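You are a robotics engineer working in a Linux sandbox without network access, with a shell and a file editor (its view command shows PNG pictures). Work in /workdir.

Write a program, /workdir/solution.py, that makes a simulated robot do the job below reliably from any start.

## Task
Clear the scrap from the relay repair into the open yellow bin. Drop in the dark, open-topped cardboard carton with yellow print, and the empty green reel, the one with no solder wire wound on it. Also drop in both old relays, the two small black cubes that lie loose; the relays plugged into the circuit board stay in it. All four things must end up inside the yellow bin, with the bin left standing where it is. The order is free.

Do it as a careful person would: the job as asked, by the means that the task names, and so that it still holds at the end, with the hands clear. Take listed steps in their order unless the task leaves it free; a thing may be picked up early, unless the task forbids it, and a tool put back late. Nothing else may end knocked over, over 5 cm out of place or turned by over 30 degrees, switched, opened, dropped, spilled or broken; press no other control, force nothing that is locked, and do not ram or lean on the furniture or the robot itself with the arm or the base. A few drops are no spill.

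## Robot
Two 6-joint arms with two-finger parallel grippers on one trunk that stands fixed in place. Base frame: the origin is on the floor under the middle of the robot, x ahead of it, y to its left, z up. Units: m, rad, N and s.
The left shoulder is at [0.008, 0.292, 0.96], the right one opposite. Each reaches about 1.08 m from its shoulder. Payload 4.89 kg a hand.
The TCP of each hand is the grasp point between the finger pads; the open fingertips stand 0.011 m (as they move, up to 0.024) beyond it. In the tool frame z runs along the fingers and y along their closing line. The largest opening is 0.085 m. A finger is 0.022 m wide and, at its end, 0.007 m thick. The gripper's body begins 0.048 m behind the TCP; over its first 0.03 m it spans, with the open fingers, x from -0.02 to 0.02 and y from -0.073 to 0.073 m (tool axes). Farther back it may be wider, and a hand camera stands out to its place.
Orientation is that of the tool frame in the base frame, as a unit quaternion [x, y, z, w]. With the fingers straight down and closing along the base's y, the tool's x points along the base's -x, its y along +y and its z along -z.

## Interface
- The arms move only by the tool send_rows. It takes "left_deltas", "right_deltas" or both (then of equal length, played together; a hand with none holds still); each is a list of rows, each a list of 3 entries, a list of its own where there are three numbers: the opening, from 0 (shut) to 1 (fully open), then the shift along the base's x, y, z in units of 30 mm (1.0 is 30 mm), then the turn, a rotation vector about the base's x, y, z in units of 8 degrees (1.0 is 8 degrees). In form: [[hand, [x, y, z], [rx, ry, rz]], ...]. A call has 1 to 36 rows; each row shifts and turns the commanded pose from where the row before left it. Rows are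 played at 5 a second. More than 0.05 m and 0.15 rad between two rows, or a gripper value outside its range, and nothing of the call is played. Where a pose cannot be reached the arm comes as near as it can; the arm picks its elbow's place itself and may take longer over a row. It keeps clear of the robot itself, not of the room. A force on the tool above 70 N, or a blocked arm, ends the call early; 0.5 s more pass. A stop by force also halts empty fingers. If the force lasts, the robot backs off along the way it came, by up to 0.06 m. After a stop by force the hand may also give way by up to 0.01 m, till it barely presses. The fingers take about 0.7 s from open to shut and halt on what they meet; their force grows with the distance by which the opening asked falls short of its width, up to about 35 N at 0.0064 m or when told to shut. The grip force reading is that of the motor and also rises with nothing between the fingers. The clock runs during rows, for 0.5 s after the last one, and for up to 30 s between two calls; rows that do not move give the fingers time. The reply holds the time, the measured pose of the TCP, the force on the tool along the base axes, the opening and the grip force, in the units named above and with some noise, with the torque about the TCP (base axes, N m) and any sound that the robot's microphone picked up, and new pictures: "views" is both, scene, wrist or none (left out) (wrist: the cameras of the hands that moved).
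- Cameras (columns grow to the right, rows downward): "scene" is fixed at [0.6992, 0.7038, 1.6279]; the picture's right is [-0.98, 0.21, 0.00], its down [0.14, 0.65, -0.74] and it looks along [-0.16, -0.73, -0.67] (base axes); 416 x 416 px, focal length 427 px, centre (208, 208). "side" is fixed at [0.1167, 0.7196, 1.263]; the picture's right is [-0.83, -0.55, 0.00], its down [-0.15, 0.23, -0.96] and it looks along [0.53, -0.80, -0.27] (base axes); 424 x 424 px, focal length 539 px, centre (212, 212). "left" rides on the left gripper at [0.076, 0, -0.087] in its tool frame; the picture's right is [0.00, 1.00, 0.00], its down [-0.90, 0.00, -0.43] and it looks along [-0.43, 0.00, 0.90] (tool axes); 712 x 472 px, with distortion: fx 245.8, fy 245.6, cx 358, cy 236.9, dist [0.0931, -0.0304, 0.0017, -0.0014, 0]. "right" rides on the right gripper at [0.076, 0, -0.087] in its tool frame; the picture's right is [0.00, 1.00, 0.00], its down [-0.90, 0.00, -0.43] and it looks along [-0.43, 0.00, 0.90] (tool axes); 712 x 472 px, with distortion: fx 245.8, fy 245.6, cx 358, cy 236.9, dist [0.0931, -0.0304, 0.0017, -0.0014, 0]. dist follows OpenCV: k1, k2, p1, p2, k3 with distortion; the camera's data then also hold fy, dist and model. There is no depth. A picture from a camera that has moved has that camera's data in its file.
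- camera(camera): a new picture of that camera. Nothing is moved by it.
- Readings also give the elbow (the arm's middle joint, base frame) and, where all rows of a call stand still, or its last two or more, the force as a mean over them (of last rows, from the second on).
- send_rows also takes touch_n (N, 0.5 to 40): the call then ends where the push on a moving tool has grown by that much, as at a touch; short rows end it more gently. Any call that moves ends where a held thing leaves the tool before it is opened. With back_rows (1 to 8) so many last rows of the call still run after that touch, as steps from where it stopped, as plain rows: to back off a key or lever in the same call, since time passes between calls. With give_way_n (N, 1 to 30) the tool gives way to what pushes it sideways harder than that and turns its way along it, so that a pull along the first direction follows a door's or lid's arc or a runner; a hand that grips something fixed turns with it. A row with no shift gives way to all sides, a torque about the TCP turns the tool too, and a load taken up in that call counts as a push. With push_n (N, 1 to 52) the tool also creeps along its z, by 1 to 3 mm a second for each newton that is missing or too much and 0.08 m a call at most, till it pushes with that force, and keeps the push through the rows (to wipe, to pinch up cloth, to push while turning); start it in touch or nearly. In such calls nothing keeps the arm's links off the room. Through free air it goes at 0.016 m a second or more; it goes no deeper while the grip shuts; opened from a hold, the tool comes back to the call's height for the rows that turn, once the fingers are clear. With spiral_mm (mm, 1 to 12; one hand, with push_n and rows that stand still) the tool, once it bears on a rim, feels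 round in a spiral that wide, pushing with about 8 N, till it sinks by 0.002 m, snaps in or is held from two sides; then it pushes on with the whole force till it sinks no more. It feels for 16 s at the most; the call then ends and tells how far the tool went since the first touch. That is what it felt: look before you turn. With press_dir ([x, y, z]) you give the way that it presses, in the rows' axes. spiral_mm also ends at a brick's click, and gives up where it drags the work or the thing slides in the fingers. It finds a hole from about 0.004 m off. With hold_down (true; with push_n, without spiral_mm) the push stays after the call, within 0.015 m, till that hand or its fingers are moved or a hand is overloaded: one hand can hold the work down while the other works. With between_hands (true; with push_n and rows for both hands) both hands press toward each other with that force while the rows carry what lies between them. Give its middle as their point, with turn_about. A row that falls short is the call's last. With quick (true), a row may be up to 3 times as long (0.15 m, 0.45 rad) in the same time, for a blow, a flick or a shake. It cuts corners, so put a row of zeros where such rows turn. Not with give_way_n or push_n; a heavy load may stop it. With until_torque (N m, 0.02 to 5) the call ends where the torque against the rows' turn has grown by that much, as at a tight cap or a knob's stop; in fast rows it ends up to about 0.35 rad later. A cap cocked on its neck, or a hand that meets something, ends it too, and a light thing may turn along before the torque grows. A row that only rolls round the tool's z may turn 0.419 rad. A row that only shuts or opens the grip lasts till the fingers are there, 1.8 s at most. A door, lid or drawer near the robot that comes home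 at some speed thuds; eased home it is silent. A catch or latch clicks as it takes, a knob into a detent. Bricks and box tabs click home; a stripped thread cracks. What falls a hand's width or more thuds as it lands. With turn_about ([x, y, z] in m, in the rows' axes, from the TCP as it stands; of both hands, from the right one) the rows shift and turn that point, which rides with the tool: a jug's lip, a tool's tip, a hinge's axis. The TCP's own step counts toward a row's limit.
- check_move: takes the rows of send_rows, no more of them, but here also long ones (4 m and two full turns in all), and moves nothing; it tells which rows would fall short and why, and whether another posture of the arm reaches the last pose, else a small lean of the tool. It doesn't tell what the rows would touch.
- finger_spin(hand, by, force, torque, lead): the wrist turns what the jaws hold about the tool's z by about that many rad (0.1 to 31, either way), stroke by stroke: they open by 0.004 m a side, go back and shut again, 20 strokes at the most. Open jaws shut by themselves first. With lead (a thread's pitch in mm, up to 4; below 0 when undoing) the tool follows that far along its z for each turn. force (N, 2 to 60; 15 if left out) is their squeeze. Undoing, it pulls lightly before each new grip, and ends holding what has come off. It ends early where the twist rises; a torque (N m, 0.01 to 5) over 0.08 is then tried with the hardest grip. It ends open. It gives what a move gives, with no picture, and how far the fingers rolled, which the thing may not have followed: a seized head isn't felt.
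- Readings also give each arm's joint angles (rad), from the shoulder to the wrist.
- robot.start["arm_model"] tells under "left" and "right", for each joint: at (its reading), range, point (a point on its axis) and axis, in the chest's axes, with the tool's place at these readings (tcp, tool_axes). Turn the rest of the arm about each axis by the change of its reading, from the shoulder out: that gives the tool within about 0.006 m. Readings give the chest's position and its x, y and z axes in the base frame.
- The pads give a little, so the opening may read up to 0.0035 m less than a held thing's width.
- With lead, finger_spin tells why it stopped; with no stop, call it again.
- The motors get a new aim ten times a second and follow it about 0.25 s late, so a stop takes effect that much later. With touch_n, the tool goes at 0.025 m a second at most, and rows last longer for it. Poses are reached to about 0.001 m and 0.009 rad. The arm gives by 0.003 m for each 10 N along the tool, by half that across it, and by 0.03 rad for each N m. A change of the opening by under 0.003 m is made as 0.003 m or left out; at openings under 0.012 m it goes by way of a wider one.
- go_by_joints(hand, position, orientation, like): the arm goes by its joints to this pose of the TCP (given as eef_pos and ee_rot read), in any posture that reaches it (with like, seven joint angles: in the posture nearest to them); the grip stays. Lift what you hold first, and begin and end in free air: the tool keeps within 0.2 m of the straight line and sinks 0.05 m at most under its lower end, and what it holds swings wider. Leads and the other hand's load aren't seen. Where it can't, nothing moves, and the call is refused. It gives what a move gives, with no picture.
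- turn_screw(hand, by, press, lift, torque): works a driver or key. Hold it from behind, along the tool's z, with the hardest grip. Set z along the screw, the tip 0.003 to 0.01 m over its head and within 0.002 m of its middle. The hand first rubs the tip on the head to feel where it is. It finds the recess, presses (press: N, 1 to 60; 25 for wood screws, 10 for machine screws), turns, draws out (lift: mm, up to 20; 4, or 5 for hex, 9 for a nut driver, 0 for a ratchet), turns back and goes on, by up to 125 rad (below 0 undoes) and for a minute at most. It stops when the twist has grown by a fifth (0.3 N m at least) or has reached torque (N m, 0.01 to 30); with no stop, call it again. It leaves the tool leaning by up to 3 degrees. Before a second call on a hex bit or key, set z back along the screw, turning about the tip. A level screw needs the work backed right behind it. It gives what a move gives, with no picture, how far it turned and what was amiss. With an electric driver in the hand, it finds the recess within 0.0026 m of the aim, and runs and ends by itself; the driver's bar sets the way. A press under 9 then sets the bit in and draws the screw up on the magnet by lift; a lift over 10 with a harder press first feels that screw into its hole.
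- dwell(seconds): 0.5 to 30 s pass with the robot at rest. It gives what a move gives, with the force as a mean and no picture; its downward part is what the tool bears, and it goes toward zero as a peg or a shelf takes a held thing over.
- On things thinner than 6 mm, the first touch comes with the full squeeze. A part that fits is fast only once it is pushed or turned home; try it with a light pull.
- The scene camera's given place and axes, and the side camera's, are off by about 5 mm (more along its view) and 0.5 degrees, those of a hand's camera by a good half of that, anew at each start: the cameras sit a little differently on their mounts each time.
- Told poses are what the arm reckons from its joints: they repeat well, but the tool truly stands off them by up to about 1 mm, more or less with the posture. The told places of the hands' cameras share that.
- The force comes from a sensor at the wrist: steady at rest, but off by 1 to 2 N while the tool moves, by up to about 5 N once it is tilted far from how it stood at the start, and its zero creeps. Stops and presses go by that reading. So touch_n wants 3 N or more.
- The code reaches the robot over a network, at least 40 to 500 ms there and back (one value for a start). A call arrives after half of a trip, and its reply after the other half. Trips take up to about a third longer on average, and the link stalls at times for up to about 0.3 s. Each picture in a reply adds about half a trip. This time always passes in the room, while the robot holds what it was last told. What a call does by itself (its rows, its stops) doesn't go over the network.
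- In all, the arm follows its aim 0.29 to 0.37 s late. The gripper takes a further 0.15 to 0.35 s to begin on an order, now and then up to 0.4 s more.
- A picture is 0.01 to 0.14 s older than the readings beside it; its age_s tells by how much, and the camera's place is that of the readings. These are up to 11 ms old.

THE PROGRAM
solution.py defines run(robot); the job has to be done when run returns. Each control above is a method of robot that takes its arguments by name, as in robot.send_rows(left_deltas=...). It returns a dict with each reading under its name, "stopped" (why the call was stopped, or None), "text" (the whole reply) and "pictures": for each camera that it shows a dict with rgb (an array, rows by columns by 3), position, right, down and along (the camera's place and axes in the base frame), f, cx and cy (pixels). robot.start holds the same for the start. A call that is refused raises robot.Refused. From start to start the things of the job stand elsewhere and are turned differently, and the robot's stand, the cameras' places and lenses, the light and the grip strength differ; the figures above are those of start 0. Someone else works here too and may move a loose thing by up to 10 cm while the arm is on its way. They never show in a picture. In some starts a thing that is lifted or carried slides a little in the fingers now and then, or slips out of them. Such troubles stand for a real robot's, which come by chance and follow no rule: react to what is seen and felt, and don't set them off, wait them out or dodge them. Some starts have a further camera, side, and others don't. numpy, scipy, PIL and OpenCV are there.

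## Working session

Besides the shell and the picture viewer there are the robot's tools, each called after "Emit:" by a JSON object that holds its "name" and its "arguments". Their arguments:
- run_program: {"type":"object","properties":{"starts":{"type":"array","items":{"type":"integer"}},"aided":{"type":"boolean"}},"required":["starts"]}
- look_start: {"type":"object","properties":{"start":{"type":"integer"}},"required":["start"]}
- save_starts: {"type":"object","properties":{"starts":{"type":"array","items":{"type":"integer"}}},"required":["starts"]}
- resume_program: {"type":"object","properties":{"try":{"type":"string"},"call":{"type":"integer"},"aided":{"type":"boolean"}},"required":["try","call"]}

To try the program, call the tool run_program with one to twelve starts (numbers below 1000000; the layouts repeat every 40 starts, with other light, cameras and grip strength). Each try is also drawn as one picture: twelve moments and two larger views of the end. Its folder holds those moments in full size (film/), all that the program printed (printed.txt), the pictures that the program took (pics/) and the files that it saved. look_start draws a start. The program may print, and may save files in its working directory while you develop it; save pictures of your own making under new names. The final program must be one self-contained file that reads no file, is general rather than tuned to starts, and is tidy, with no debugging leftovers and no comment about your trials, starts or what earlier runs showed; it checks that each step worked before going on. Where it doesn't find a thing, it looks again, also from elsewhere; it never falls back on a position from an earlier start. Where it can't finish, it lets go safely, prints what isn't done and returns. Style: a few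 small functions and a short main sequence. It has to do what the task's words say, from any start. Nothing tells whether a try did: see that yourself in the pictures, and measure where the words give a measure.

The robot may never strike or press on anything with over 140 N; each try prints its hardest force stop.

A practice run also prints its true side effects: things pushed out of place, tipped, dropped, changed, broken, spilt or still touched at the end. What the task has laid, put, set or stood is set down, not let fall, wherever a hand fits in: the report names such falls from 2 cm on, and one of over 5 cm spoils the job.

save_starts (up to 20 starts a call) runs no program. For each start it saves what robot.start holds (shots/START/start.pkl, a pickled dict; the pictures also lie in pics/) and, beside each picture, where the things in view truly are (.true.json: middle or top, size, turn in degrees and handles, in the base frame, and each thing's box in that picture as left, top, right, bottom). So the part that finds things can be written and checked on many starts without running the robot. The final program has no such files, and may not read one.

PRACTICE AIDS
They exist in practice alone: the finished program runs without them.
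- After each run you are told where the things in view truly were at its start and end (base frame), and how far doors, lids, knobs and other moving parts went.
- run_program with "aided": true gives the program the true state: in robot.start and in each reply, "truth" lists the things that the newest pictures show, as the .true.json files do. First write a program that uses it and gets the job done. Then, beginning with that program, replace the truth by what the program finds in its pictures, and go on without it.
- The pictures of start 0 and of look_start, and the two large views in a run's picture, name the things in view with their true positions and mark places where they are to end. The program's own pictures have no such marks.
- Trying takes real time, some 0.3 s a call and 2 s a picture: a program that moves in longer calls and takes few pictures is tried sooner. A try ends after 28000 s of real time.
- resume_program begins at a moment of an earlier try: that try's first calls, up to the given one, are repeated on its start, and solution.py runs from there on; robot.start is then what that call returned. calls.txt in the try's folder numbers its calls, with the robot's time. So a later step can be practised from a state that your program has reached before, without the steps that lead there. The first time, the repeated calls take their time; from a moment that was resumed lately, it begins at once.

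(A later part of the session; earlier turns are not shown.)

```bash
cd /workdir && cat s0_head.py s1_shapes.py s2_vision.py s3_calib.py
```

```text
"""Clears the scrap of a relay repair (two relays, an empty reel, a carton) into the yellow bin.

The hands' cameras survey the bench. Things are found by fitting the outlines of their shapes to colour masks,
and everything else goes into a height map that the hands keep clear of. Each thing is examined from close by,
grasped, carried low to the bin, lowered into it and then looked for there.

Heights count from the bench top, which is measured at the outset. A pose is the array
(x, y, z, yaw, lean x, lean y) of the TCP; the lean is the way the fingers point off the vertical.
"""
import itertools
from dataclasses import dataclass, replace

import cv2
import numpy as np
from scipy.ndimage import binary_fill_holes, maximum_filter1d
from scipy.optimize import least_squares
from scipy.spatial.transform import Rotation

DOWN = Rotation.from_quat([0, 1, 0, 0])
FULL_OPENING = 0.085
TRAVEL_HEIGHT = 0.18
HOVER = 0.055
MAT_TOP = 0.003
BIN_FLOOR = 0.006
BIN_RIM = 0.1
BIN_INSIDE = np.array([0.087, 0.053])


class Setback(Exception):
    """A step did not work out."""


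# ---------------------------------------------------------------- geometry

def wrap(angle):
    return (angle + np.pi) % (2 * np.pi) - np.pi


def direction(angle):
    return np.stack([np.cos(angle), np.sin(angle)], -1)


def distance(a, b):
    return np.linalg.norm(a[..., :2] - b[..., :2], axis=-1)


def grid(*axes):
    return np.array(list(itertools.product(*axes)), float)


def spin(angle):
    return Rotation.from_rotvec(np.multiply.outer(angle, [0, 0, 1.0]))


def tip_over(lean):
    return Rotation.from_rotvec(lean @ np.array([[0, -1.0, 0], [1.0, 0, 0]]))


def attitude(pose):
    return tip_over(pose[..., 4:]) * spin(pose[..., 3]) * DOWN


def raised(pose, by):
    return pose + np.multiply.outer(by, [0, 0, 1.0, 0, 0, 0])


def carried(poses, points):
    """Tool-frame points in the bench frame, for one pose or for many."""
    return points @ np.swapaxes(attitude(poses).as_matrix(), -1, -2) + poses[..., None, :3]


def disc(radius):
    return cv2.getStructuringElement(cv2.MORPH_ELLIPSE, (2 * int(radius) + 1,) * 2)


def grown(mask, radius):
    return cv2.dilate(mask.astype(np.uint8), disc(radius)) > 0


def opened(mask, radius):
    return grown(~grown(~mask, radius), radius)


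def closed(mask, radius):
    return ~opened(~mask, radius)


def painted(shape, point_sets):
    """A mask of the convex hulls of the point sets."""
    canvas = np.zeros(shape, np.uint8)
    for points in point_sets:
        hull = cv2.convexHull(np.rint(np.clip(points, -4000, 4000) * 16).astype(np.int32))
        cv2.fillConvexPoly(canvas, hull, 1, shift=4)
    return canvas.view(bool)


# ---------------------------------------------------------------- shapes of the things and of the hand

def slice_at(z, half_x, half_y):
    return grid([-half_x, half_x], [-half_y, half_y], [z])


def cylinder(radius, bottom, top):
    return np.array([[*radius * direction(a), z] for a in np.arange(16) * np.pi / 8 for z in (bottom, top)])


def sheet(corner, a, b, step=0.005):
    u, v = (np.linspace(0, 1, int(np.linalg.norm(edge) / step) + 2) for edge in (a, b))
    return corner + grid(u, v) @ np.array([a, b])


def tipped(parts, axis, angle):
    """The same parts, turned over and resting on the ground with their middle above the origin."""
    parts = [Rotation.from_euler(axis, angle).apply(part) for part in parts]
    low, high = np.vstack(parts).min(0), np.vstack(parts).max(0)
    return [part - [*(low + high)[:2] / 2, low[2]] for part in parts]


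@dataclass(frozen=True, eq=False)
class Kind:
    name: str
    colour: str
    count: int
    size: float  # roughly, across
    span: float  # how far around its middle it is examined
    rests: dict  # for each way it may lie, its convex parts


BIN_PARTS = [grid([-0.093, 0.091], [-0.058, 0.058], [0, BIN_FLOOR]),
             grid([0.087, 0.091], [-0.058, 0.058], [0, 0.052]),  # the low wall is at +x
             grid([-0.093, -0.083], [-0.058, 0.058], [0, BIN_RIM]),
             grid([-0.093, 0.091], [0.053, 0.058], [0, BIN_RIM]),
             grid([-0.093, 0.091], [-0.058, -0.053], [0, BIN_RIM])]
CARTON_PARTS = [np.vstack([slice_at(0, 0.052, 0.032), slice_at(0.014, 0.0555, 0.0355), slice_at(0.052, 0.046, 0.0275)])]
REEL_PARTS = [cylinder(0.0205, 0, 0.0025), cylinder(0.0205, 0.0215, 0.024), cylinder(0.011, 0, 0.024)]
RELAY_PARTS = [grid([-0.008, 0.008], [-0.0064, 0.0064], [0, 0.0156])]

BIN = Kind("bin", "yellow", 1, 0.15, 0.13, {"upright": BIN_PARTS})
CARTON = Kind("carton", "dark", 1, 0.08, 0.08, {
    "upright": CARTON_PARTS, "upside down": tipped(CARTON_PARTS, "x", np.pi),
    "on its side": tipped(CARTON_PARTS, "x", 1.78), "on its end": tipped(CARTON_PARTS, "y", 1.82)})
REEL = Kind("reel", "green", 1, 0.04, 0.038, {"upright": REEL_PARTS, "on its rim": tipped(REEL_PARTS, "x", np.pi / 2)})
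RELAY = Kind("relay", "black", 2, 0.017, 0.032, {"upright": RELAY_PARTS, "flat": tipped(RELAY_PARTS, "x", np.pi / 2)})
SCRAP = (RELAY, REEL, CARTON)


@dataclass(eq=False)
class Thing:
    kind: Kind
    rest: str
    place: np.ndarray  # x, y, yaw
    ground: float = 0.0
    match: float = 0.0  # how well the pictures bear it out, up to 1

    def placed(self, points):
        c, s = np.cos(self.place[2]), np.sin(self.place[2])
        return points @ np.array([[c, s, 0], [-s, c, 0], [0, 0, 1]]) + [*self.place[:2], self.ground]

    def local(self, points):
        c, s = np.cos(self.place[2]), np.sin(self.place[2])
        return (points[..., :2] - self.place[:2]) @ np.array([[c, -s], [s, c]])

    @property
    def parts(self):
        return [self.placed(part) for part in self.kind.rests[self.rest]]

    @property
    def extent(self):
        return np.ptp(np.vstack(self.kind.rests[self.rest]), axis=0)

    @property
    def middle(self):
        return np.r_[self.place[:2], self.ground + self.extent[2] / 2]


def of(kind, things):
    return [thing for thing in things if thing.kind is kind]


def fingertip(opening):
    """How far the fingertips stand beyond the TCP."""
    return np.sqrt(0.0575**2 - (opening / 2 - 0.0057) ** 2) - 0.033


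def hand_points(opening):
    """Points on the underside of the fingers, palm, wrist and camera, in the tool frame."""
    y, z = opening / 2, fingertip(opening)
    outline = [(0.011, y, z), (0.011, y + 0.007, z), (0.011, y + 0.008, z - 0.02), (0.014, y + 0.017, z - 0.034),
               (0.016, y + 0.032, z - 0.047), (0.016, 0.064 + y / 6, -0.06 - y / 2)]
    finger = np.vstack([sheet((-x, y0, z0), (2 * x, 0, 0), (0, y1 - y0, z1 - z0))
                        for (_, y0, z0), (x, y1, z1) in zip(outline, outline[1:])])
    palm = sheet((-0.02, -0.035, -0.048), (0.04, 0, 0), (0, 0.07, 0), 0.008)
    wrist = sheet((-0.04, -0.04, -0.085), (0.08, 0, 0), (0, 0.08, 0), 0.01)
    camera = sheet((0.053, -0.025, -0.098), (0.046, 0, 0.022), (0, 0.05, 0), 0.009)
    return np.vstack([finger, finger * [1, -1, 1], palm, wrist, camera])


def hand_blocks(opening):
    """Convex blocks that cover what the hand's own camera sees of it, in the tool frame."""
    y, z = opening / 2, fingertip(opening)
    pad = np.vstack([grid([-0.011, 0.011], [y, y + 0.008], [z]), grid([-0.014, 0.014], [y, y + 0.02], [z - 0.03])])
    links = np.vstack([grid([-0.02, 0.02], [y, y + 0.018], [z - 0.03]), grid([-0.02, 0.02], [y + 0.034], [z - 0.047]),
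                       grid([-0.02, 0.02], [0.005, 0.076], [-0.085])])
    palm = grid([-0.03, 0.03], [-0.04, 0.04], [-0.055, -0.09])
    return [pad, links, palm, pad * [1, -1, 1], links * [1, -1, 1]]


# ---------------------------------------------------------------- seeing

def colour_masks(rgb, visible):
    """Sorts the pixels by their colour relative to the bare bench around them."""
    image = cv2.GaussianBlur(rgb.astype(np.float32), (0, 0), 0.6) + 2
    lowest = image.min(2)
    image /= np.median(image[visible & (lowest >= np.percentile(lowest[visible], 80))], axis=0)
    value, tint = image.max(2), np.ptp(image, axis=2) / image.max(2)
    pale = (visible & (tint < 0.12) & (value > 0.68)).astype(np.float32)
    light, share = (cv2.blur(cv2.blur(layer, (61, 61)), (61, 61)) for layer in (value * pale, pale))
    image /= ((light + 0.02) / (share + 0.02))[..., None]
    red, green, blue = image.transpose(2, 0, 1)
    value = image.max(2)
    masks = {"bench": (tint < 0.16) & (value > 0.62),
             "mat": (blue - red > 0.3) & (blue > 1.15 * green),
             "yellow": (green > 1.55 * blue) & (green - blue > 0.13) & (red > green) & (red < 1.45 * green),
             "green": (green > 1.2 * red) & (green > 1.2 * blue) & (green - red > 0.04)}
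    masks["dark"] = ~np.any(list(masks.values()), axis=0) & (red < 1.8 * green + 0.1)
    masks["black"] = masks["dark"] & (value < 0.53) & (red - blue < 0.18)
    return {name: mask & visible for name, mask in masks.items()}


class View:
    """One undistorted picture of a hand's camera, less what the hand and its load (the blocks) hide."""

    def __init__(self, picture, mount, bench, blocks):
        self.lens = np.array([[picture["f"], 0, picture["cx"]],
                              [0, picture.get("fy", picture["f"]), picture["cy"]], [0, 0, 1]])
        self.origin = np.array(picture["position"])
        self.axes = np.array([picture["right"], picture["down"], picture["along"]])
        self.correct(mount, bench)
        distortion = np.array(picture.get("dist", np.zeros(5)), float)
        self.rgb = cv2.undistort(picture["rgb"], self.lens, distortion)
        framed = cv2.undistort(np.full(self.rgb.shape[:2], 255, np.uint8), self.lens, distortion) == 255
        self.visible = framed & ~grown(painted(framed.shape, map(self.project, blocks)), 5)
        self.masks = colour_masks(self.rgb, self.visible)

    def correct(self, mount, bench):
        """Allows for the camera's shift and turn on its mount, and for the height of the bench."""
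        self.origin = self.origin + mount[:3] @ self.axes - [0, 0, bench]
        self.axes = Rotation.from_rotvec(mount[3:]).as_matrix().T @ self.axes

    def project(self, points):
        seen = (points - self.origin) @ (self.lens @ self.axes).T
        return seen[..., :2] / np.maximum(seen[..., 2:], 0.005)

    def ray(self, pixels):
        return (np.asarray(pixels) - self.lens[:2, 2]) / np.diag(self.lens)[:2] @ self.axes[:2] + self.axes[2]

    def on_plane(self, pixel, height):
        ray = self.ray(pixel)
        return self.origin + ray * (height - self.origin[2]) / min(ray[2], -1e-3)

    def scale(self, point):
        """Pixels per metre at this point."""
        return self.lens[0, 0] / max((point - self.origin) @ self.axes[2], 0.05)

    def sees(self, point):
        column, row = self.project(point).astype(int)
        return 0 <= row < self.visible.shape[0] and 0 <= column < self.visible.shape[1] and self.visible[row, column]

    def ignore_floor(self, edge):
        """Blanks the dark floor that shows in front of the bench."""
        rays = self.ray(np.indices(self.visible.shape).transpose(1, 2, 0)[..., ::-1])
        floor = self.masks["dark"] & (rays[..., 0] * self.origin[2] < rays[..., 2] * (self.origin[0] - edge))
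        self.visible &= ~floor
        self.masks = {name: mask & ~floor for name, mask in self.masks.items()}


def features(view):
    """The view's features: their rays in the camera's own axes, whether they lie on bare bench, and their codes."""
    grey, inside = cv2.cvtColor(view.rgb, cv2.COLOR_RGB2GRAY), ~grown(~view.visible, 4)
    spots, codes = cv2.SIFT_create(contrastThreshold=0.015).detectAndCompute(grey, inside.view(np.uint8))
    if len(spots) < 2:
        raise Setback("a picture shows nothing to go by")
    pixels = np.array([spot.pt for spot in spots]) - 0.25
    bare = cv2.blur(view.masks["bench"].astype(np.float32), (25, 25))[tuple(pixels.astype(int).T[::-1])] > 0.85
    return view.ray(pixels) @ view.axes.T, bare, codes


def shared_features(views):
    """For features that two views share: the views' numbers, the two rays, and whether they lie on bare bench."""
    rays, bare, codes = zip(*map(features, views))
    found = [((i, j), (rays[i][best.queryIdx], rays[j][best.trainIdx]), bare[i][best.queryIdx])
             for i, j in itertools.combinations(range(len(views)), 2)
             for best, second in cv2.BFMatcher().knnMatch(codes[i], codes[j], k=2)
             if best.distance < 0.75 * second.distance]
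    if len(found) < 100:
        raise Setback("the pictures have too little in common")
    return map(np.array, zip(*found))


def calibrate(views, cameras):
    """From overlapping views: how each hand's camera sits off its told place, and the height of the bench."""
    pairs, rays, bare = shared_features(views)
    axes, origins = np.array([view.axes for view in views]), np.array([view.origin for view in views])
    spread = np.array([0.003] * 3 + [0.005] * 3)

    def meet(errors):
        """By how many pixels each pair of rays misses, whether it is of use, and at what height it meets."""
        mounts = (errors.reshape(2, 6) * spread)[cameras]
        starts = (origins + np.einsum("vi,vij->vj", mounts[:, :3], axes))[pairs]
        ways = np.einsum("pki,pkij->pkj", rays, (Rotation.from_rotvec(-mounts[:, 3:]).as_matrix() @ axes)[pairs])
        ways /= np.linalg.norm(ways, axis=2, keepdims=True)
        normal, base = np.cross(ways[:, 0], ways[:, 1]), starts[:, 1] - starts[:, 0]
        sine = np.linalg.norm(normal, axis=1) + 1e-9
        depth = (np.cross(base, ways[:, 1]) * normal).sum(1) / sine**2
        miss = (base * normal).sum(1) / sine / np.maximum(depth, 0.1) * views[0].lens[0, 0]
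        return miss, (depth > 0.1) & (depth < 1.2) & (sine > 0.15), starts[:, 0, 2] + ways[:, 0, 2] * depth

    miss, usable, _ = meet(np.zeros(12))
    usable &= np.abs(miss) < 12
    errors = least_squares(lambda e: np.r_[meet(e)[0][usable], e / 2], np.zeros(12), loss="soft_l1", f_scale=0.5).x
    miss, usable, heights = meet(errors)
    heights = heights[usable & bare & (np.abs(miss) < 1)]
    if len(heights) < 5:
        raise Setback("the height of the bench could not be measured")
    level = heights[(np.abs(heights - heights[:, None]) < 0.004).sum(1).argmax()]
    return errors.reshape(2, 6) * spread, float(np.median(heights[np.abs(heights - level) < 0.005]))
```

```bash
cd /workdir && cat s4_find.py s5_room.py s6_arm.py
```

```text
# ---------------------------------------------------------------- finding things

class Patch:
    """What one view shows around a point, brought to a standard size."""
    SHAPE = (96, 96)

    def __init__(self, view, kind, point):
        corners = view.project(point + grid(*[[-kind.span, kind.span]] * 2, [-0.5 * kind.size, 0.5 * kind.size]))
        corners = corners.clip(-30, np.add(view.visible.shape[::-1], 30))
        self.view, self.corner, self.zoom = view, corners.min(0), self.SHAPE / np.ptp(corners, axis=0).clip(1)
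        warp = np.c_[np.diag(self.zoom), -self.zoom * self.corner]
        doubt = view.masks["dark" if kind is BIN else "yellow"]  # the bin and the scrap may hide one another
        own, visible, doubt = (cv2.warpAffine(mask.view(np.uint8), warp, self.SHAPE) > 0
                               for mask in (view.masks[kind.colour], view.visible, doubt))
        self.own = binary_fill_holes(closed(own, 1))
        self.weight = visible * np.where(doubt & ~self.own, 0.4, 1)
        self.worth = self.weight.mean() ** 3 * (1 - self.own.mean()) * view.scale(point)

    def overlap(self, parts):
        """The area where the parts' silhouette and the colour agree, and the area that either covers."""
        shape = painted(self.SHAPE, [(self.view.project(part) - self.corner) * self.zoom for part in parts])
        near = cv2.dilate(shape.view(np.uint8), np.ones((13, 13))) > shape
        return self.weight[shape & self.own].sum(), self.weight[shape].sum() + (near & self.own).sum()


def agreement(things, patches):
    """How well the things' silhouettes match the patches, up to 1."""
    parts = [part for thing in things for part in thing.parts]
    both, either = np.sum([patch.overlap(parts) for patch in patches], axis=0)
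    crowding = sum(max(0, 1 - distance(a.place, b.place) / a.kind.size) for a, b in itertools.combinations(things, 2))
    return both / (either + 20) - crowding - 0.01 * sum(thing.rest != "upright" for thing in things)


def fitted(things, patches, steps):
    """Shifts, turns and tips the things, in ever finer steps, till their silhouettes match the patches best."""
    kind, things = things[0].kind, list(things)
    for step, n in itertools.product(steps, range(len(things))):
        shifts = grid([0, -1, 1], [0, -1, 1], [0]) * 0.2 * kind.size * step
        turns = grid([0], [0], np.arange(16) * np.pi / 8 if step == 0.25 else [0, -0.4 * step, 0.4 * step])
        for moves, rests in ((shifts, [things[n].rest]), (turns, kind.rests)):
            options = [replace(things[n], rest=rest, place=things[n].place + move) for rest in rests for move in moves]
            things[n] = max(options, key=lambda option: agreement([*things[:n], option, *things[n + 1:]], patches))
    return [replace(thing, match=agreement(things, patches)) for thing in things]


def blobs(kind, view, level):
    """Where this view shows patches of about the kind's colour and size, if they stand at this level."""
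    _, _, stats, centres = cv2.connectedComponentsWithStats(opened(view.masks[kind.colour], 2).view(np.uint8))
    for area, centre in zip(stats[1:, cv2.CC_STAT_AREA], centres[1:]):
        point = view.on_plane(centre, level + kind.size / 3)
        if 0.3 < area / (kind.size * view.scale(point)) ** 2 < 5:
            yield point


def sightings(kind, views, level):
    """The blobs of all the views, those that lie together taken as one."""
    points = np.reshape([point for view in views for point in blobs(kind, view, level)], (-1, 3))
    while len(points):
        near = distance(points[:, None], points) < 0.6 * kind.span
        near = near[near.sum(1).argmax()]
        yield np.median(points[near], axis=0)
        points = points[~near]


def identified(kind, point, views, ground):
    """The thing, or the pair of touching things, that best explains what the views show at this point."""
    def guess(offset, yaw):
        return Thing(kind, "upright", np.r_[point[:2] + offset * kind.size * direction(yaw), yaw], ground)

    patches = sorted((Patch(view, kind, point) for view in views if view.sees(point)), key=lambda p: -p.worth)[:4]
    yaws = np.arange(8 if kind is BIN else 4) * np.pi / 4
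    guesses = [[guess(0, yaw)] for yaw in yaws]
    if not patches or max(agreement(things, patches) for things in guesses) < 0.25:
        return []
    if kind.count == 2:
        guesses[1:] = [[guess(-0.6, yaw), guess(0.6, yaw)] for yaw in yaws]
    rough = sorted((fitted(things, patches, (1, 1, 0.5)) for things in guesses), key=lambda fit: -fit[0].match)
    fine = [fitted(fit, patches, (0.5, 0.25, 0.25, 0.12, 0.12, 0.06, 0.03)) for fit in rough[:2] if fit[0].match > 0.5]
    return max(fine, key=lambda fit: fit[0].match, default=[])


def candidates(kind, views, room):
    """Everything that lies by itself and resembles the kind, the best match first."""
    found = []
    for point in sightings(kind, views, 0):
        if room.covers(point) and (kind is BIN or room.isolation(point, kind.span) > 0.45):
            found += identified(kind, point, views, room.ground_at(point))
    for point in sightings(kind, views, BIN_RIM):
        if kind is CARTON and room.in_bin(point, 0.05):  # it is big enough to come to rest on the bin's rim
            found += [thing for thing in identified(kind, point, views, BIN_RIM) if room.in_bin(thing.place, 0.015)]
    found.sort(key=lambda thing: -thing.match * room.isolation(thing.place, kind.span) ** 0.5)
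    return [thing for n, thing in enumerate(found) if all(
        distance(thing.place, other.place) > 0.7 * kind.size + abs(thing.ground - other.ground) for other in found[:n])]


# ---------------------------------------------------------------- what is known of the bench

class Room:
    """A height map of the bench: space is free where some view has seen the bench or its blue mat through it."""
    CORNER, CELL, SHAPE = np.array([0.2, -0.8]), 0.0025, (640, 400)
    LEVELS = np.array([0.003, 0.01, 0.02, 0.03, 0.04, 0.05, 0.065, 0.08, 0.1, 0.13])

    def __init__(self):
        self.free = {colour: np.zeros((len(self.LEVELS) - 1, *self.SHAPE), bool) for colour in ("bench", "mat")}
        self.vacant = np.zeros(self.SHAPE, bool)
        self.edge = self.mat = self.clutter = self.bin = None
        self.loose, self.binned, self.leads = [], [], []  # scrap on the bench, scrap in the bin, places worth a look

    def at(self, layer, points):
        return layer.take(self.index(points))

    def index(self, points):
        columns, rows = (((points[..., i] - self.CORNER[i]) / self.CELL + 0.5).astype(int) for i in (0, 1))
        return np.ravel_multi_index((rows, columns), self.SHAPE, mode="clip")

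    def footprint(self, points, margin):
        return grown(painted(self.SHAPE, [(points[:, :2] - self.CORNER) / self.CELL]), margin / self.CELL)

    def covers(self, point):
        return self.edge < point[0] < self.edge + 0.55 and abs(point[1]) < 0.72

    def carve(self, view):
        for colour, layers in self.free.items():
            mask = (~grown(~closed(view.masks[colour], 1), 1)).view(np.uint8)
            for layer, level in zip(layers, self.LEVELS):
                warp = view.lens @ view.axes @ np.c_[np.eye(3)[:, :2] * self.CELL, [*self.CORNER, level] - view.origin]
                layer |= cv2.warpPerspective(mask, warp, self.SHAPE[::-1], flags=cv2.WARP_INVERSE_MAP) > 0

    def take_in(self, views):
        """Works out anew where the mat lies and how high the clutter stands; the first time, also the bench's edge."""
        for view in views:
            self.carve(view)
        blue = opened(closed(self.free["mat"][0], 2), 3).view(np.uint8)
        outlines = sorted(cv2.findContours(blue, cv2.RETR_EXTERNAL, cv2.CHAIN_APPROX_SIMPLE)[0], key=cv2.contourArea)
        self.mat = painted(self.SHAPE, outlines[-1:])
        free = self.free["mat"] | (self.free["bench"] & grown(~self.mat, 2))
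        free[0] = closed(free[0], 1) | (grown(self.mat, 3) & grown(~self.mat, 3) & closed(free[0], 3))
        if self.edge is None:
            front = int(np.median(opened(free[0], 8)[self.SHAPE[0] // 5:-self.SHAPE[0] // 5].argmax(1)))
            self.edge, self.vacant[:, :front + 3] = self.CORNER[0] + front * self.CELL, True
        free[:, self.vacant] = True
        self.clutter = np.r_[0, self.LEVELS[1:]][np.cumprod(~free, axis=0).sum(0)].astype(np.float32)
        for view in views:
            view.ignore_floor(self.edge + 0.004)

    def vacate(self, things):
        """Takes identified things out of the clutter: from now on their own shapes stand for them."""
        for thing in things:
            self.vacant |= self.footprint(np.vstack(thing.parts), 0.3 * thing.kind.size)
        self.clutter[self.vacant] = 0

    def isolation(self, point, radius):
        """The share of free bench on a circle around the point."""
        return np.mean(self.at(self.clutter, point[:2] + radius * direction(np.linspace(0, 2 * np.pi, 60))) == 0)

    def in_bin(self, points, margin=0.0):
        return self.bin is not None and (np.abs(self.bin.local(points)) < BIN_INSIDE + margin).all(-1)

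    def bin_holds(self, thing):
        return self.in_bin(thing.place) and thing.ground < BIN_RIM

    def ground_at(self, point):
        return BIN_FLOOR if self.in_bin(point) else MAT_TOP * self.at(self.mat, point)

    def still_to_go(self, kind):
        return kind.count - len(of(kind, self.binned))

    def heights(self, without):
        heights = np.maximum(self.clutter, np.float32(MAT_TOP) * self.mat)
        for thing in {self.bin, *self.loose} - {without}:
            for part in thing.parts:
                under = self.footprint(part, self.CELL if thing.kind is RELAY else 0)  # a relay's pins stand out
                heights[under] = heights[under].clip(part[:, 2].max())
        return heights

    def lowest(self, poses, points, margins, without=None):
        """For each margin and pose: the lowest TCP height at which the tool's points keep that far from everything."""
        heights, spots = self.heights(without), carried(poses, points)
        cells = self.index(spots)
        return np.array([(cv2.dilate(heights, disc(round(margin / self.CELL))).take(cells) - spots[..., 2]).max(-1)
                         for margin in margins]) + poses[..., 2]

    def leeway(self, points, without):
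        """How far the points lie from the bench's edge and from whatever stands on it."""
        clear = cv2.distanceTransform((self.heights(without) < 0.005).view(np.uint8), cv2.DIST_L2, 3) * self.CELL
        return np.minimum(self.at(clear, points), points[..., 0] - self.edge)


# ---------------------------------------------------------------- moving

class Arm:
    def __init__(self, robot, side):
        self.robot, self.side, self.reading, self.opening = robot, side, robot.start, FULL_OPENING
        model, chest = robot.start["arm_model"][side], np.array(robot.start["chest position"])
        joints, axes = np.array(model["point"]), np.array(model["axis"])
        flat = joints - np.outer(joints @ axes[1], axes[1])
        self.base, self.offset = joints[0] + chest, (joints[6] - joints[0]) @ axes[1]
        self.length = np.linalg.norm(flat[3] - flat[1]) + np.linalg.norm(flat[4] - flat[3])
        self.wrist = abs((joints[6] - joints[5]) @ axes[5])
        self.tool = np.linalg.norm(np.cross(model["tcp"] - joints[5], axes[5]))
        self.outward = np.sign(self.base[1])
        self.mount, self.bench = np.zeros(6), chest[2] - 0.1  # till both are measured

    def heading(self, points):
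        """The yaw at which the wrist stands in the middle of its range."""
        away = points[..., :2] - self.base[:2]
        return np.arctan2(away[..., 1], away[..., 0]) - np.arcsin(self.offset / np.linalg.norm(away, axis=-1).clip(0.2))

    def unwound(self, poses):
        poses, heading = np.array(poses, float), self.heading(poses)
        poses[..., 3] = heading + wrap(poses[..., 3] - heading)
        return poses

    def reaches(self, poses, spare=0.015):
        along = attitude(poses).as_matrix()[..., 2]
        centre = poses[..., :3] - self.tool * along + [0, 0, self.bench]
        heading = self.heading(centre)
        normal = spin(heading).as_matrix()[..., 1]
        link = np.cross(along, normal)
        link /= np.linalg.norm(link, axis=-1, keepdims=True)
        stretch = np.linalg.norm(centre - self.wrist * link - self.offset * normal - self.base, axis=-1)
        return (stretch < self.length - spare) & (np.abs(poses[..., 3] - heading) < 2.8 - 5 * spare)

    def leaned(self, poses, spare=0.015):
        """The poses, each leaning outward as much more as the arm's length demands."""
        poses = np.array(poses, float)
        for _ in range(13):
            poses[..., 4:] += 0.05 * direction(self.heading(poses)) * ~self.reaches(poses, spare)[..., None]
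        return poses

    @property
    def pose(self):
        turn = Rotation.from_quat(self.reading[f"{self.side}_ee_rot"])
        along = turn.apply([0, 0, 1])
        lean = along[:2] / np.sinc(np.arccos(min(1.0, -along[2])) / np.pi)
        yaw = (tip_over(lean).inv() * turn * DOWN.inv()).as_rotvec()[2]
        return self.unwound(raised(np.r_[self.reading[f"{self.side}_eef_pos"], yaw, lean], -self.bench))

    @property
    def width(self):
        return self.reading[f"{self.side}_width"]

    def holds(self):
        """Whether something keeps the fingers from shutting."""
        if self.opening == 0:
            self.reading = self.robot.dwell(seconds=0.7)
        return self.opening == 0 and self.width > 0.001

    def send(self, shifts, turns, **options):
        """Plays the steps; tells what stopped them, if anything did."""
        rows = [[self.opening / FULL_OPENING, (shift / 0.03).tolist(), (turn / np.radians(8)).tolist()]
                for shift, turn in zip(shifts, turns)]
        for first in range(0, len(rows), 36):
            options[f"{self.side}_deltas"] = rows[first:first + 36]
            try:
                self.reading = self.robot.send_rows(views="none", **options)
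            except self.robot.Refused as refusal:
                return f"refused: {refusal}"
            if self.reading["stopped"]:
                break
        return self.reading["stopped"]

    def move(self, goals, step=0.035, **options):
        """Moves through the poses in turn; tells what stopped it, if anything did."""
        path = [self.pose]
        for goal in np.atleast_2d(goals):
            change = goal - path[-1]
            count = max(np.linalg.norm(change[:3]) / step, (abs(change[3]) + np.linalg.norm(change[4:])) / 0.13)
            path += list(np.linspace(path[-1], goal, int(count) + 2)[1:])
        path = np.array(path)
        turns = (attitude(path[1:]) * attitude(path[:-1]).inv()).as_rotvec()
        return self.send(np.diff(path[:, :3], axis=0), turns, **options)

    def go(self, goals, step=0.035):
        stopped = self.move(goals, step)
        if stopped or np.linalg.norm((self.pose - np.atleast_2d(goals)[-1])[:3]) > 0.01:
            raise Setback(f"the {self.side} arm did not arrive: {stopped or 'it fell short'}")

    def travel(self, goal):
        """Up to the travelling height, across, and down."""
        ends = np.array([self.pose, goal])
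        ends[:, 2] = np.maximum(ends[:, 2], TRAVEL_HEIGHT)
        self.go([*self.leaned(ends), goal])

    def feel_down(self, goal):
        """Sinks to the pose, or till it touches; tells how far above the pose it ended."""
        if self.move(goal, 0.005, touch_n=5):
            self.move(raised(self.pose, 0.002))
        return self.pose[2] - goal[2]

    def grip(self, opening):
        self.opening = float(min(opening, FULL_OPENING))
        self.send(*np.zeros((2, 3, 3)))

    def look(self, load=()):
        self.reading = self.robot.dwell(seconds=0.7)
        picture = self.robot.camera(camera=self.side)["pictures"][self.side]
        blocks = [carried(self.pose, block) for block in (*hand_blocks(self.width), *load)]
        return View(picture, self.mount, self.bench, blocks)

    def let_go(self):
        """Sets down whatever the hand holds, where it is, and takes the hand up."""
        if self.holds():
            self.feel_down(raised(self.pose, 0.015 - self.pose[2]))
            self.grip(self.width + 0.015)
        if self.pose[2] < TRAVEL_HEIGHT - 0.01:
            self.move(self.leaned(raised(self.pose, TRAVEL_HEIGHT - self.pose[2])), 0.02)

    def park(self):
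        home = np.array([0.36, 0.48 * self.outward, 0.34, 0.6 * self.outward, 0, 0])
        if distance(self.pose, home) > 0.02:
            self.travel(home)
```

```bash
cd /workdir && cat s7_plan.py s8_job.py
```

```text
# ---------------------------------------------------------------- planning

def grips_for(thing):
    """Rows of: the fingertips' x, y and height in the thing's frame, the closing line, the lean along it,
    the width held, the opening beforehand and a cost. The upright carton is pinched by one wall."""
    if thing.kind is RELAY:
        return [(0, 0, 0.003, k * np.pi / 8, 0, 0.018, opening, cost + (0, 0.015, 0.04, 0.015)[k % 4])
                for k in range(8) for opening, cost in ((0.04, 0), (0.032, 0.03))]
    if thing.kind is REEL and thing.rest == "upright":
        return [(0, 0, 0.004, k * np.pi / 8, 0, 0.04, 0.06, 0) for k in range(8)]
    if thing.kind is CARTON and thing.rest == "upright":
        ends = [(0.0525 * side, 0, 0.024, 0, 0.22 * side, 0.003, 0.04, 0) for side in (-1, 1)]
        return ends + [(0, 0.0325 * side, 0.024, np.pi / 2, 0.2 * side, 0.003, 0.035, 0.02) for side in (-1, 1)]
    height = max(thing.extent[2] - 0.033, 0.008)
    return [(0, 0, height, axis * np.pi / 2, 0, width, min(width + 0.025, FULL_OPENING), 0.02 * (1 - axis))
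            for axis, width in enumerate(thing.extent[:2]) if width < 0.075]


@dataclass
class Grasp:
    thing: Thing
    arm: Arm
    pose: np.ndarray
    width: float
    opening: float
    cost: float

    def held(self, points):
        return attitude(self.pose).inv().apply(points - self.pose[:3])

    def middle_at(self, poses):
        return carried(poses, self.held(self.thing.middle[None]))[..., 0, :]

    @property
    def underside(self):
        x, y, _ = self.thing.extent
        return self.held(self.thing.placed(sheet((-x / 2, -y / 2, 0), (x, 0, 0), (0, y, 0), 0.008)))

    @property
    def blocks(self):
        return [self.held((part - self.thing.middle) * 1.2 + self.thing.middle) for part in self.thing.parts]

    @property
    def sag(self):
        """How much lower the thing may come to hang by sliding in the fingers."""
        return 0.01 + 0.7 * self.thing.extent[2]

    @property
    def release(self):
        return min(max(self.width + 0.012, 0.022), FULL_OPENING)


def grasps(thing, arm, room, variety):
    """For each grip, either way round: the pose that leaves the most room, tilted and shifted as little as may be."""
    tilt, across, along = grid([0, -0.2, 0.2, -0.4, 0.4], [0, -0.004, 0.004, -0.008, 0.008], [0, -0.003, 0.003]).T
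    margins, weights = (0, 0.0025, 0.005, 0.0075, 0.0125), np.array([0.2, 0.04, 0.02, 0.01, 0.005])
    for (*spot, line, slant, width, opening, cost), flip in itertools.product(grips_for(thing), (-1, 1)):
        line += thing.place[2]
        u, v = direction(line), direction(line + np.pi / 2)
        tips = thing.placed(np.array(spot)) + np.outer(along, [*u, 0]) + np.outer(across, [*v, 0])
        poses = np.c_[tips, np.full(len(tips), line + flip * np.pi / 2), slant * u + np.outer(tilt, v)]
        poses = arm.leaned(arm.unwound(raised(poses, 0.05)), 0.02)
        poses[:, :3] = tips + attitude(poses).as_matrix()[..., 2] * (0.006 - fingertip(width))
        poses[:, 2] += tips[:, 2] - carried(poses, np.vstack([hand_points(width), hand_points(opening)]))[..., 2].min(1)
        intrusion = room.lowest(poses, hand_points(opening), margins, without=thing) - poses[:, 2]
        askew = np.abs(poses[:, 4:] @ u - slant)
        costs = (cost + weights @ (intrusion > 0.001) + 5 * intrusion[0].clip(0) + 2 * (np.abs(across) + np.abs(along))
                 + 0.03 * np.abs(poses[:, 4:] @ v) + 0.1 * askew + (askew - 0.17).clip(0)
                 + 0.004 * (poses[:, 3] - arm.heading(poses)) ** 2)
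        costs[~arm.reaches(poses) | ~arm.reaches(raised(poses, HOVER), 0.008)] = np.inf
        if np.isfinite(costs.min()):
            yield Grasp(thing, arm, poses[costs.argmin()], width, opening, costs.min() + variety * np.random.random())


def settings(grasp, room, spots, yaws, leans):
    """Poses that bring the held thing over the spots, as low as it goes; also its middle and its fall at each."""
    arm, thing = grasp.arm, grasp.thing
    level = spin(yaws - grasp.pose[3]).apply([*grasp.pose[4:], 0])[:, :2]
    poses = np.array([[*spot, 0.12, yaw, *lean] for spot in spots
                      for yaw, kept in zip(yaws, level) for lean in (kept, *leans)])
    aims = poses[:, :2].copy()
    for _ in range(2):
        poses[:, :2] += aims - grasp.middle_at(poses)[:, :2]
        poses = arm.leaned(arm.unwound(poses), 0.02)
    poses = poses[arm.reaches(poses)]
    poses[:, 2] = room.lowest(poses, np.vstack([hand_points(grasp.release), grasp.underside]), [0.005], thing)[0]
    middles = grasp.middle_at(poses)
    return poses, middles, middles[:, 2] - thing.extent[2] / 2


def cheapest(poses, costs):
    return min(zip(poses, costs), key=lambda option: option[1], default=(None, np.inf))


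def into_bin(grasp, room):
    """The pose for letting go in the bin, and its cost. Small things go to the low end, the carton to the other."""
    spots = room.bin.placed(grid(np.arange(-0.027, 0.07, 0.005), np.arange(-0.032, 0.033, 0.016), [0]))[:, :2]
    yaws, leans = room.bin.place[2] + np.arange(4) * np.pi / 2, np.outer([0, 0.25, 0.45], direction(room.bin.place[2]))
    poses, middles, falls = settings(grasp, room, spots, yaws, leans)
    x, y = room.bin.local(middles).T
    slot = {RELAY: (0.07, 0.04), REEL: (0.07, 0), CARTON: (-0.025, 0)}[grasp.thing.kind]
    costs = (falls + 3 * (falls - 0.018).clip(0) + np.hypot(x - slot[0], np.abs(y) - slot[1])
             + 0.01 * np.linalg.norm(poses[:, 4:], axis=1) + 0.002 * np.abs(poses[:, 3] - grasp.pose[3])
             + sum((0.04 - distance(middles, other.place)).clip(0) for other in room.binned))
    costs[~room.in_bin(carried(poses, grasp.underside)).all(1)] = np.inf
    return cheapest(poses, costs)


def to_other_arm(grasp, room):
    """A clear place on the bench from which the other arm can take the thing on, and its cost."""
    spots = grid(room.edge + np.arange(0.08, 0.3, 0.03), np.arange(-0.2, 0.21, 0.03))
    poses, middles, falls = settings(grasp, room, spots, grasp.pose[3] + np.array([0, -0.5, 0.5]), [])
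    costs = (0.25 + 5 * falls + 3 * (0.13 - room.leeway(middles, grasp.thing)).clip(0)
             + 0.1 * distance(middles, np.array([room.edge, 0])) + 0.01 * np.abs(poses[:, 3] - grasp.pose[3])
             + (distance(middles, grasp.thing.place) < 0.08))
    return cheapest(poses, costs)


def best_plan(things, arms, room, variety):
    """The grasp, and where to take it, that go best together. Variety keeps a failed plan from coming up again."""
    options, plans = [], []
    for arm in arms:
        options += sorted((g for thing in things for g in grasps(thing, arm, room, variety)), key=lambda g: g.cost)[:4]
    for target in (into_bin, to_other_arm):
        plans += [(grasp.cost + target(grasp, room)[1], grasp, target) for grasp in options]
        cost, *plan = min(plans, key=lambda plan: plan[0], default=[np.inf])
        if cost < 0.25:
            break
    if not np.isfinite(cost):
        raise Setback(f"there is no way to take the {things[0].kind.name} to the bin")
    return plan


def route(grasp, goal, room):
    """A way to above the goal that keeps the held thing low and over clear bench, so that a slip does no harm."""
    arm, start, share = grasp.arm, grasp.arm.pose, np.linspace(0, 1, 12)[:, None, None]
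    a, b = start[:2], goal[:2]
    vias = np.vstack([grid(room.edge + np.arange(0.06, 0.35, 0.04), np.arange(-0.25, 0.5, 0.04)), (a + b) / 2])
    lines = np.concatenate([a + share * (vias - a), vias + share[1:] * (b - vias)]).swapaxes(0, 1)
    strides = np.linalg.norm(np.diff(lines, axis=1, prepend=lines[:, :1]), axis=2)
    turned = (1.3 * strides.cumsum(1) / (strides.sum(1, keepdims=True) + 1e-6)).clip(0, 1)
    poses = np.concatenate([lines, start[2:] + turned[..., None] * (goal - start)[2:]], axis=2).reshape(-1, 6)
    points = np.vstack([hand_points(grasp.width)[::2] - [0, 0, grasp.sag - 0.015], grasp.underside])
    for _ in range(2):
        heights = room.lowest(poses, points, [0.02], grasp.thing)[0] + grasp.sag
        poses[:, 2] = maximum_filter1d(heights.reshape(strides.shape), 3).ravel()
        poses = arm.leaned(poses, 0.012)
    load = grasp.middle_at(poses)
    crowding = (1 - room.leeway(load, grasp.thing) / 0.07).clip(0, 5)
    risk = (0.2 + load[:, 2] / 0.05) * (1 + 3 * crowding) * np.where(room.in_bin(load), 0.1, 1)
    steps = strides.ravel() + np.abs(np.diff(poses[:, 2], prepend=0)) * (strides.ravel() > 0)
    costs = (risk * steps + 100 * ~arm.reaches(poses, 0.008)).reshape(strides.shape).sum(1)
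    return poses.reshape(*strides.shape, 6)[costs.argmin()]


# ---------------------------------------------------------------- looking around

SURVEY = [(0.58, 0.42, 0.36, 0, 0), (0.72, 0.38, 0.33, 0.6, 0), (0.68, 0.24, 0.31, -0.9, 0),
          (0.76, 0.08, 0.25, 0, 0.3), (0.68, 0.12, 0.32, 0.4, -0.3)]  # for the left hand; mirrored for the right


def make_way(arms, arm):
    for other in arms:
        if other is not arm:
            other.park()


def survey(arms, shift):
    """Views of the whole bench, the first half from the one hand and the second from the other."""
    views = []
    for arm in arms:
        make_way(arms, arm)
        for x, y, z, yaw, lean in SURVEY:
            y, yaw = (y - shift) * arm.outward, (yaw - 8 * shift) * arm.outward
            arm.travel(arm.leaned([x - shift, y, z, yaw, lean, 0]))
            views.append(arm.look())
    return views


def bin_in_place(views, room):
    return room.bin is not None and agreement([room.bin], [Patch(view, BIN, room.bin.middle) for view in views]) > 0.75


def find_bin(views, room):
    bins = candidates(BIN, views, room)
    if bins and bins[0].match > 0.8:
        room.bin = bins[0]
        room.vacate(bins[:1])
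    elif not bin_in_place(views, room):
        raise Setback("the bin is not to be seen")


def convincing(thing, room):
    """Things among the clutter must match well; less will do where the bench is known to hold nothing else."""
    within_other = any(other.kind is not thing.kind and distance(other.place, thing.place) < other.kind.size / 2
                       for other in room.loose)
    needed = 0.65 if room.at(room.clutter, thing.place) == 0 else 0.82
    return thing.match > needed and not within_other and not room.bin_holds(thing)


def take_stock(views, room):
    """Notes where the bin stands and what else in the views looks like a part of the scrap."""
    room.take_in(views)
    find_bin(views, room)
    room.leads = []
    for kind in SCRAP:
        outside = [thing for thing in candidates(kind, views, room) if not room.bin_holds(thing)]
        room.leads += outside[:room.still_to_go(kind) + 2]
    room.loose = [thing for kind in SCRAP for thing in of(kind, room.leads)[:room.still_to_go(kind)]
                  if convincing(thing, room)]
    room.vacate(room.loose)


def get_bearings(arms, shift):
    """Surveys the bench, corrects the cameras' places by what they saw, and returns the room."""
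    views, cameras, room = survey(arms, shift), np.repeat([0, 1], len(SURVEY)), Room()
    mounts, bench = calibrate(views, cameras)
    for arm, mount in zip(arms, mounts):
        arm.mount, arm.bench = arm.mount + mount, arm.bench + bench
    for view, mount in zip(views, mounts[cameras]):
        view.correct(mount, bench)
    take_stock(views, room)
    return room


def look_closely(point, size, arms, room):
    """Two views of the point from above, by the arm that gets there more easily."""
    options = []
    for arm in arms:
        poses = arm.leaned([[*point[:2], 0.085 + size, arm.heading(point) + turn, 0, 0] for turn in (0.5, -0.5)])
        poses[:, 2] = size + max(0.085, 1.4 * room.lowest(poses, hand_points(FULL_OPENING), [0.04]).max())
        poses = arm.leaned(poses)
        cost = np.abs(poses[:, 4:]).sum() + distance(arm.pose, point) + 9 * (~arm.reaches(poses)).sum()
        options.append((cost, arm, poses))
    _, arm, poses = min(options, key=lambda option: option[0])
    make_way(arms, arm)
    arm.travel(poses[0])
    arm.grip(FULL_OPENING)
    views = [arm.look()]
    arm.go(poses[1])
    views.append(arm.look())
    room.take_in(views)
    return views


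def examine(kind, point, arms, room):
    """The things of this kind that lie at or near the point, seen from straight above them."""
    for _ in range(3):
        near = candidates(kind, look_closely(point, kind.size, arms, room), room)
        near = [thing for thing in near if distance(thing.place, point) < 0.2 and convincing(thing, room)]
        near = near[:room.still_to_go(kind)]
        found = [thing for thing in near if distance(thing.place, point) < 0.05]
        if found or not near:
            break
        point = near[0].place
    others = [thing for thing in room.loose if thing.kind is not kind or distance(thing.place, point) > 0.15]
    room.loose = others + near
    room.vacate(found)
    return found


def locate(kind, arms, room):
    """Follows up what is known of the thing's whereabouts; failing that, looks over the whole bench again."""
    for shift in (None, 0.05, -0.03):
        if shift:
            take_stock(survey(arms, shift), room)
        while leads := of(kind, room.loose + room.leads):
            point = leads[0].place
            room.leads = [lead for lead in room.leads if lead.kind is not kind or distance(lead.place, point) > 0.05]
            room.loose = [thing for thing in room.loose if thing is not leads[0]]
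            if found := examine(kind, point, arms, room):
                return found
    return []


def look_into_bin(kind, arms, room):
    """Notes the things of this kind that lie in the bin."""
    views = look_closely(room.bin.place + [0.05, 0, 0], max(kind.size, 0.025), arms, room)
    if not bin_in_place(views, room):
        find_bin(views, room)
    inside = [thing for thing in candidates(kind, views, room) if room.bin_holds(thing) and thing.match > 0.55]
    room.binned = [thing for thing in room.binned if thing.kind is not kind] + inside[:kind.count]


# ---------------------------------------------------------------- the job

def pick_up(grasp, room):
    arm, thing = grasp.arm, grasp.thing
    arm.grip(grasp.opening)
    arm.travel(raised(grasp.pose, HOVER))
    company = [other for other in of(thing.kind, room.loose) if 0 < distance(other.place, thing.place) < 0.04]
    seen = fitted([thing, *company], [Patch(arm.look(), thing.kind, thing.middle)], (1, 0.5, 0.5, 0.2))[0]
    if seen.match < thing.match / 2 or distance(seen.place, thing.place) > 0.0045 + 0.05 * thing.kind.size:
        raise Setback(f"the {thing.kind.name} no longer lies where it was seen")
    if arm.feel_down(grasp.pose) > 0.007:
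        raise Setback(f"the fingers met something on their way to the {thing.kind.name}")
    arm.grip(0)
    if not (arm.holds() and 0.55 * grasp.width - 0.002 < arm.width < 1.3 * grasp.width + 0.005):
        raise Setback(f"the fingers did not close on the {thing.kind.name}")


def aim(grasp, target, room):
    goal, cost = target(grasp, room)
    if not np.isfinite(cost):
        raise Setback(f"the {grasp.thing.kind.name} cannot be brought to its place")
    return goal


def set_down(grasp, goal):
    """Lowers the held thing and releases it, unless it meets something far above the goal."""
    arm = grasp.arm
    above = arm.feel_down(goal)
    if not arm.holds():
        raise Setback(f"the {grasp.thing.kind.name} slipped out of the fingers")
    if above < 0.01 + grasp.sag:
        arm.grip(grasp.release)
    return arm.opening > 0


def deliver(grasp, target, room):
    """Carries the held thing to its place; if the bin is not where it was, finds it anew."""
    arm, goal = grasp.arm, aim(grasp, target, room)
    arm.go(route(grasp, goal, room), 0.025)
    if (target is not into_bin or bin_in_place([arm.look(grasp.blocks)], room)) and set_down(grasp, goal):
        return
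    arm.travel(arm.leaned(np.r_[room.bin.place[:2] + [0.05, 0], 0.25, arm.heading(room.bin.place), 0, 0]))
    find_bin([arm.look(grasp.blocks)], room)
    goal = aim(grasp, target, room)
    arm.travel(arm.leaned(raised(goal, 0.1 + grasp.sag)))
    if not set_down(grasp, goal):
        raise Setback(f"the {grasp.thing.kind.name} did not get down to its place")


def put_back(grasp):
    grasp.arm.travel(raised(grasp.pose, HOVER))
    set_down(grasp, grasp.pose)


def attempt(step, *arguments):
    """What the step returns, or None after a setback."""
    try:
        return step(*arguments)
    except Setback as setback:
        print(f"Setback: {setback}.")


def pick_and_place(grasp, target, room):
    pick_up(grasp, room)
    attempt(deliver, grasp, target, room)
    if grasp.arm.holds():
        put_back(grasp)


def transfer(things, arms, room, variety):
    """Tries to bring one of the things into the bin, or else within the other arm's reach, and checks the outcome."""
    grasp, target = best_plan(things, arms, room, variety)
    arm, thing = grasp.arm, grasp.thing
    make_way(arms, arm)
    attempt(pick_and_place, grasp, target, room)
    last_held = replace(thing, place=grasp.middle_at(arm.pose) * [1, 1, 0])
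    arm.let_go()
    room.loose.remove(thing)
    room.leads.insert(0, last_held)
    if distance(last_held.place, room.bin.place) < 0.17:
        to_go = room.still_to_go(thing.kind)
        look_into_bin(thing.kind, arms, room)
        if room.still_to_go(thing.kind) < to_go:
            room.leads.remove(last_held)


def clear_away(kind, arms, room):
    for tries in range(5 * kind.count):
        things = room.still_to_go(kind) and attempt(locate, kind, arms, room)
        if things:
            attempt(transfer, things, arms, room, 0.02 * max(tries - kind.count, 0))
        elif things is not None:
            return


def report(room):
    missing = [kind.name for kind in SCRAP for _ in range(room.still_to_go(kind) if room else kind.count)]
    print(f"Not done, not seen in the bin: {', '.join(missing)}." if missing else "All four things are in the bin.")


def run(robot):
    arms = [Arm(robot, "right"), Arm(robot, "left")]
    room = attempt(get_bearings, arms, 0) or attempt(get_bearings, arms, 0.05)
    if room:
        for kind in SCRAP * 2:
            clear_away(kind, arms, room)
    for arm in arms:
        arm.let_go()
        attempt(arm.park)
    report(room)
```

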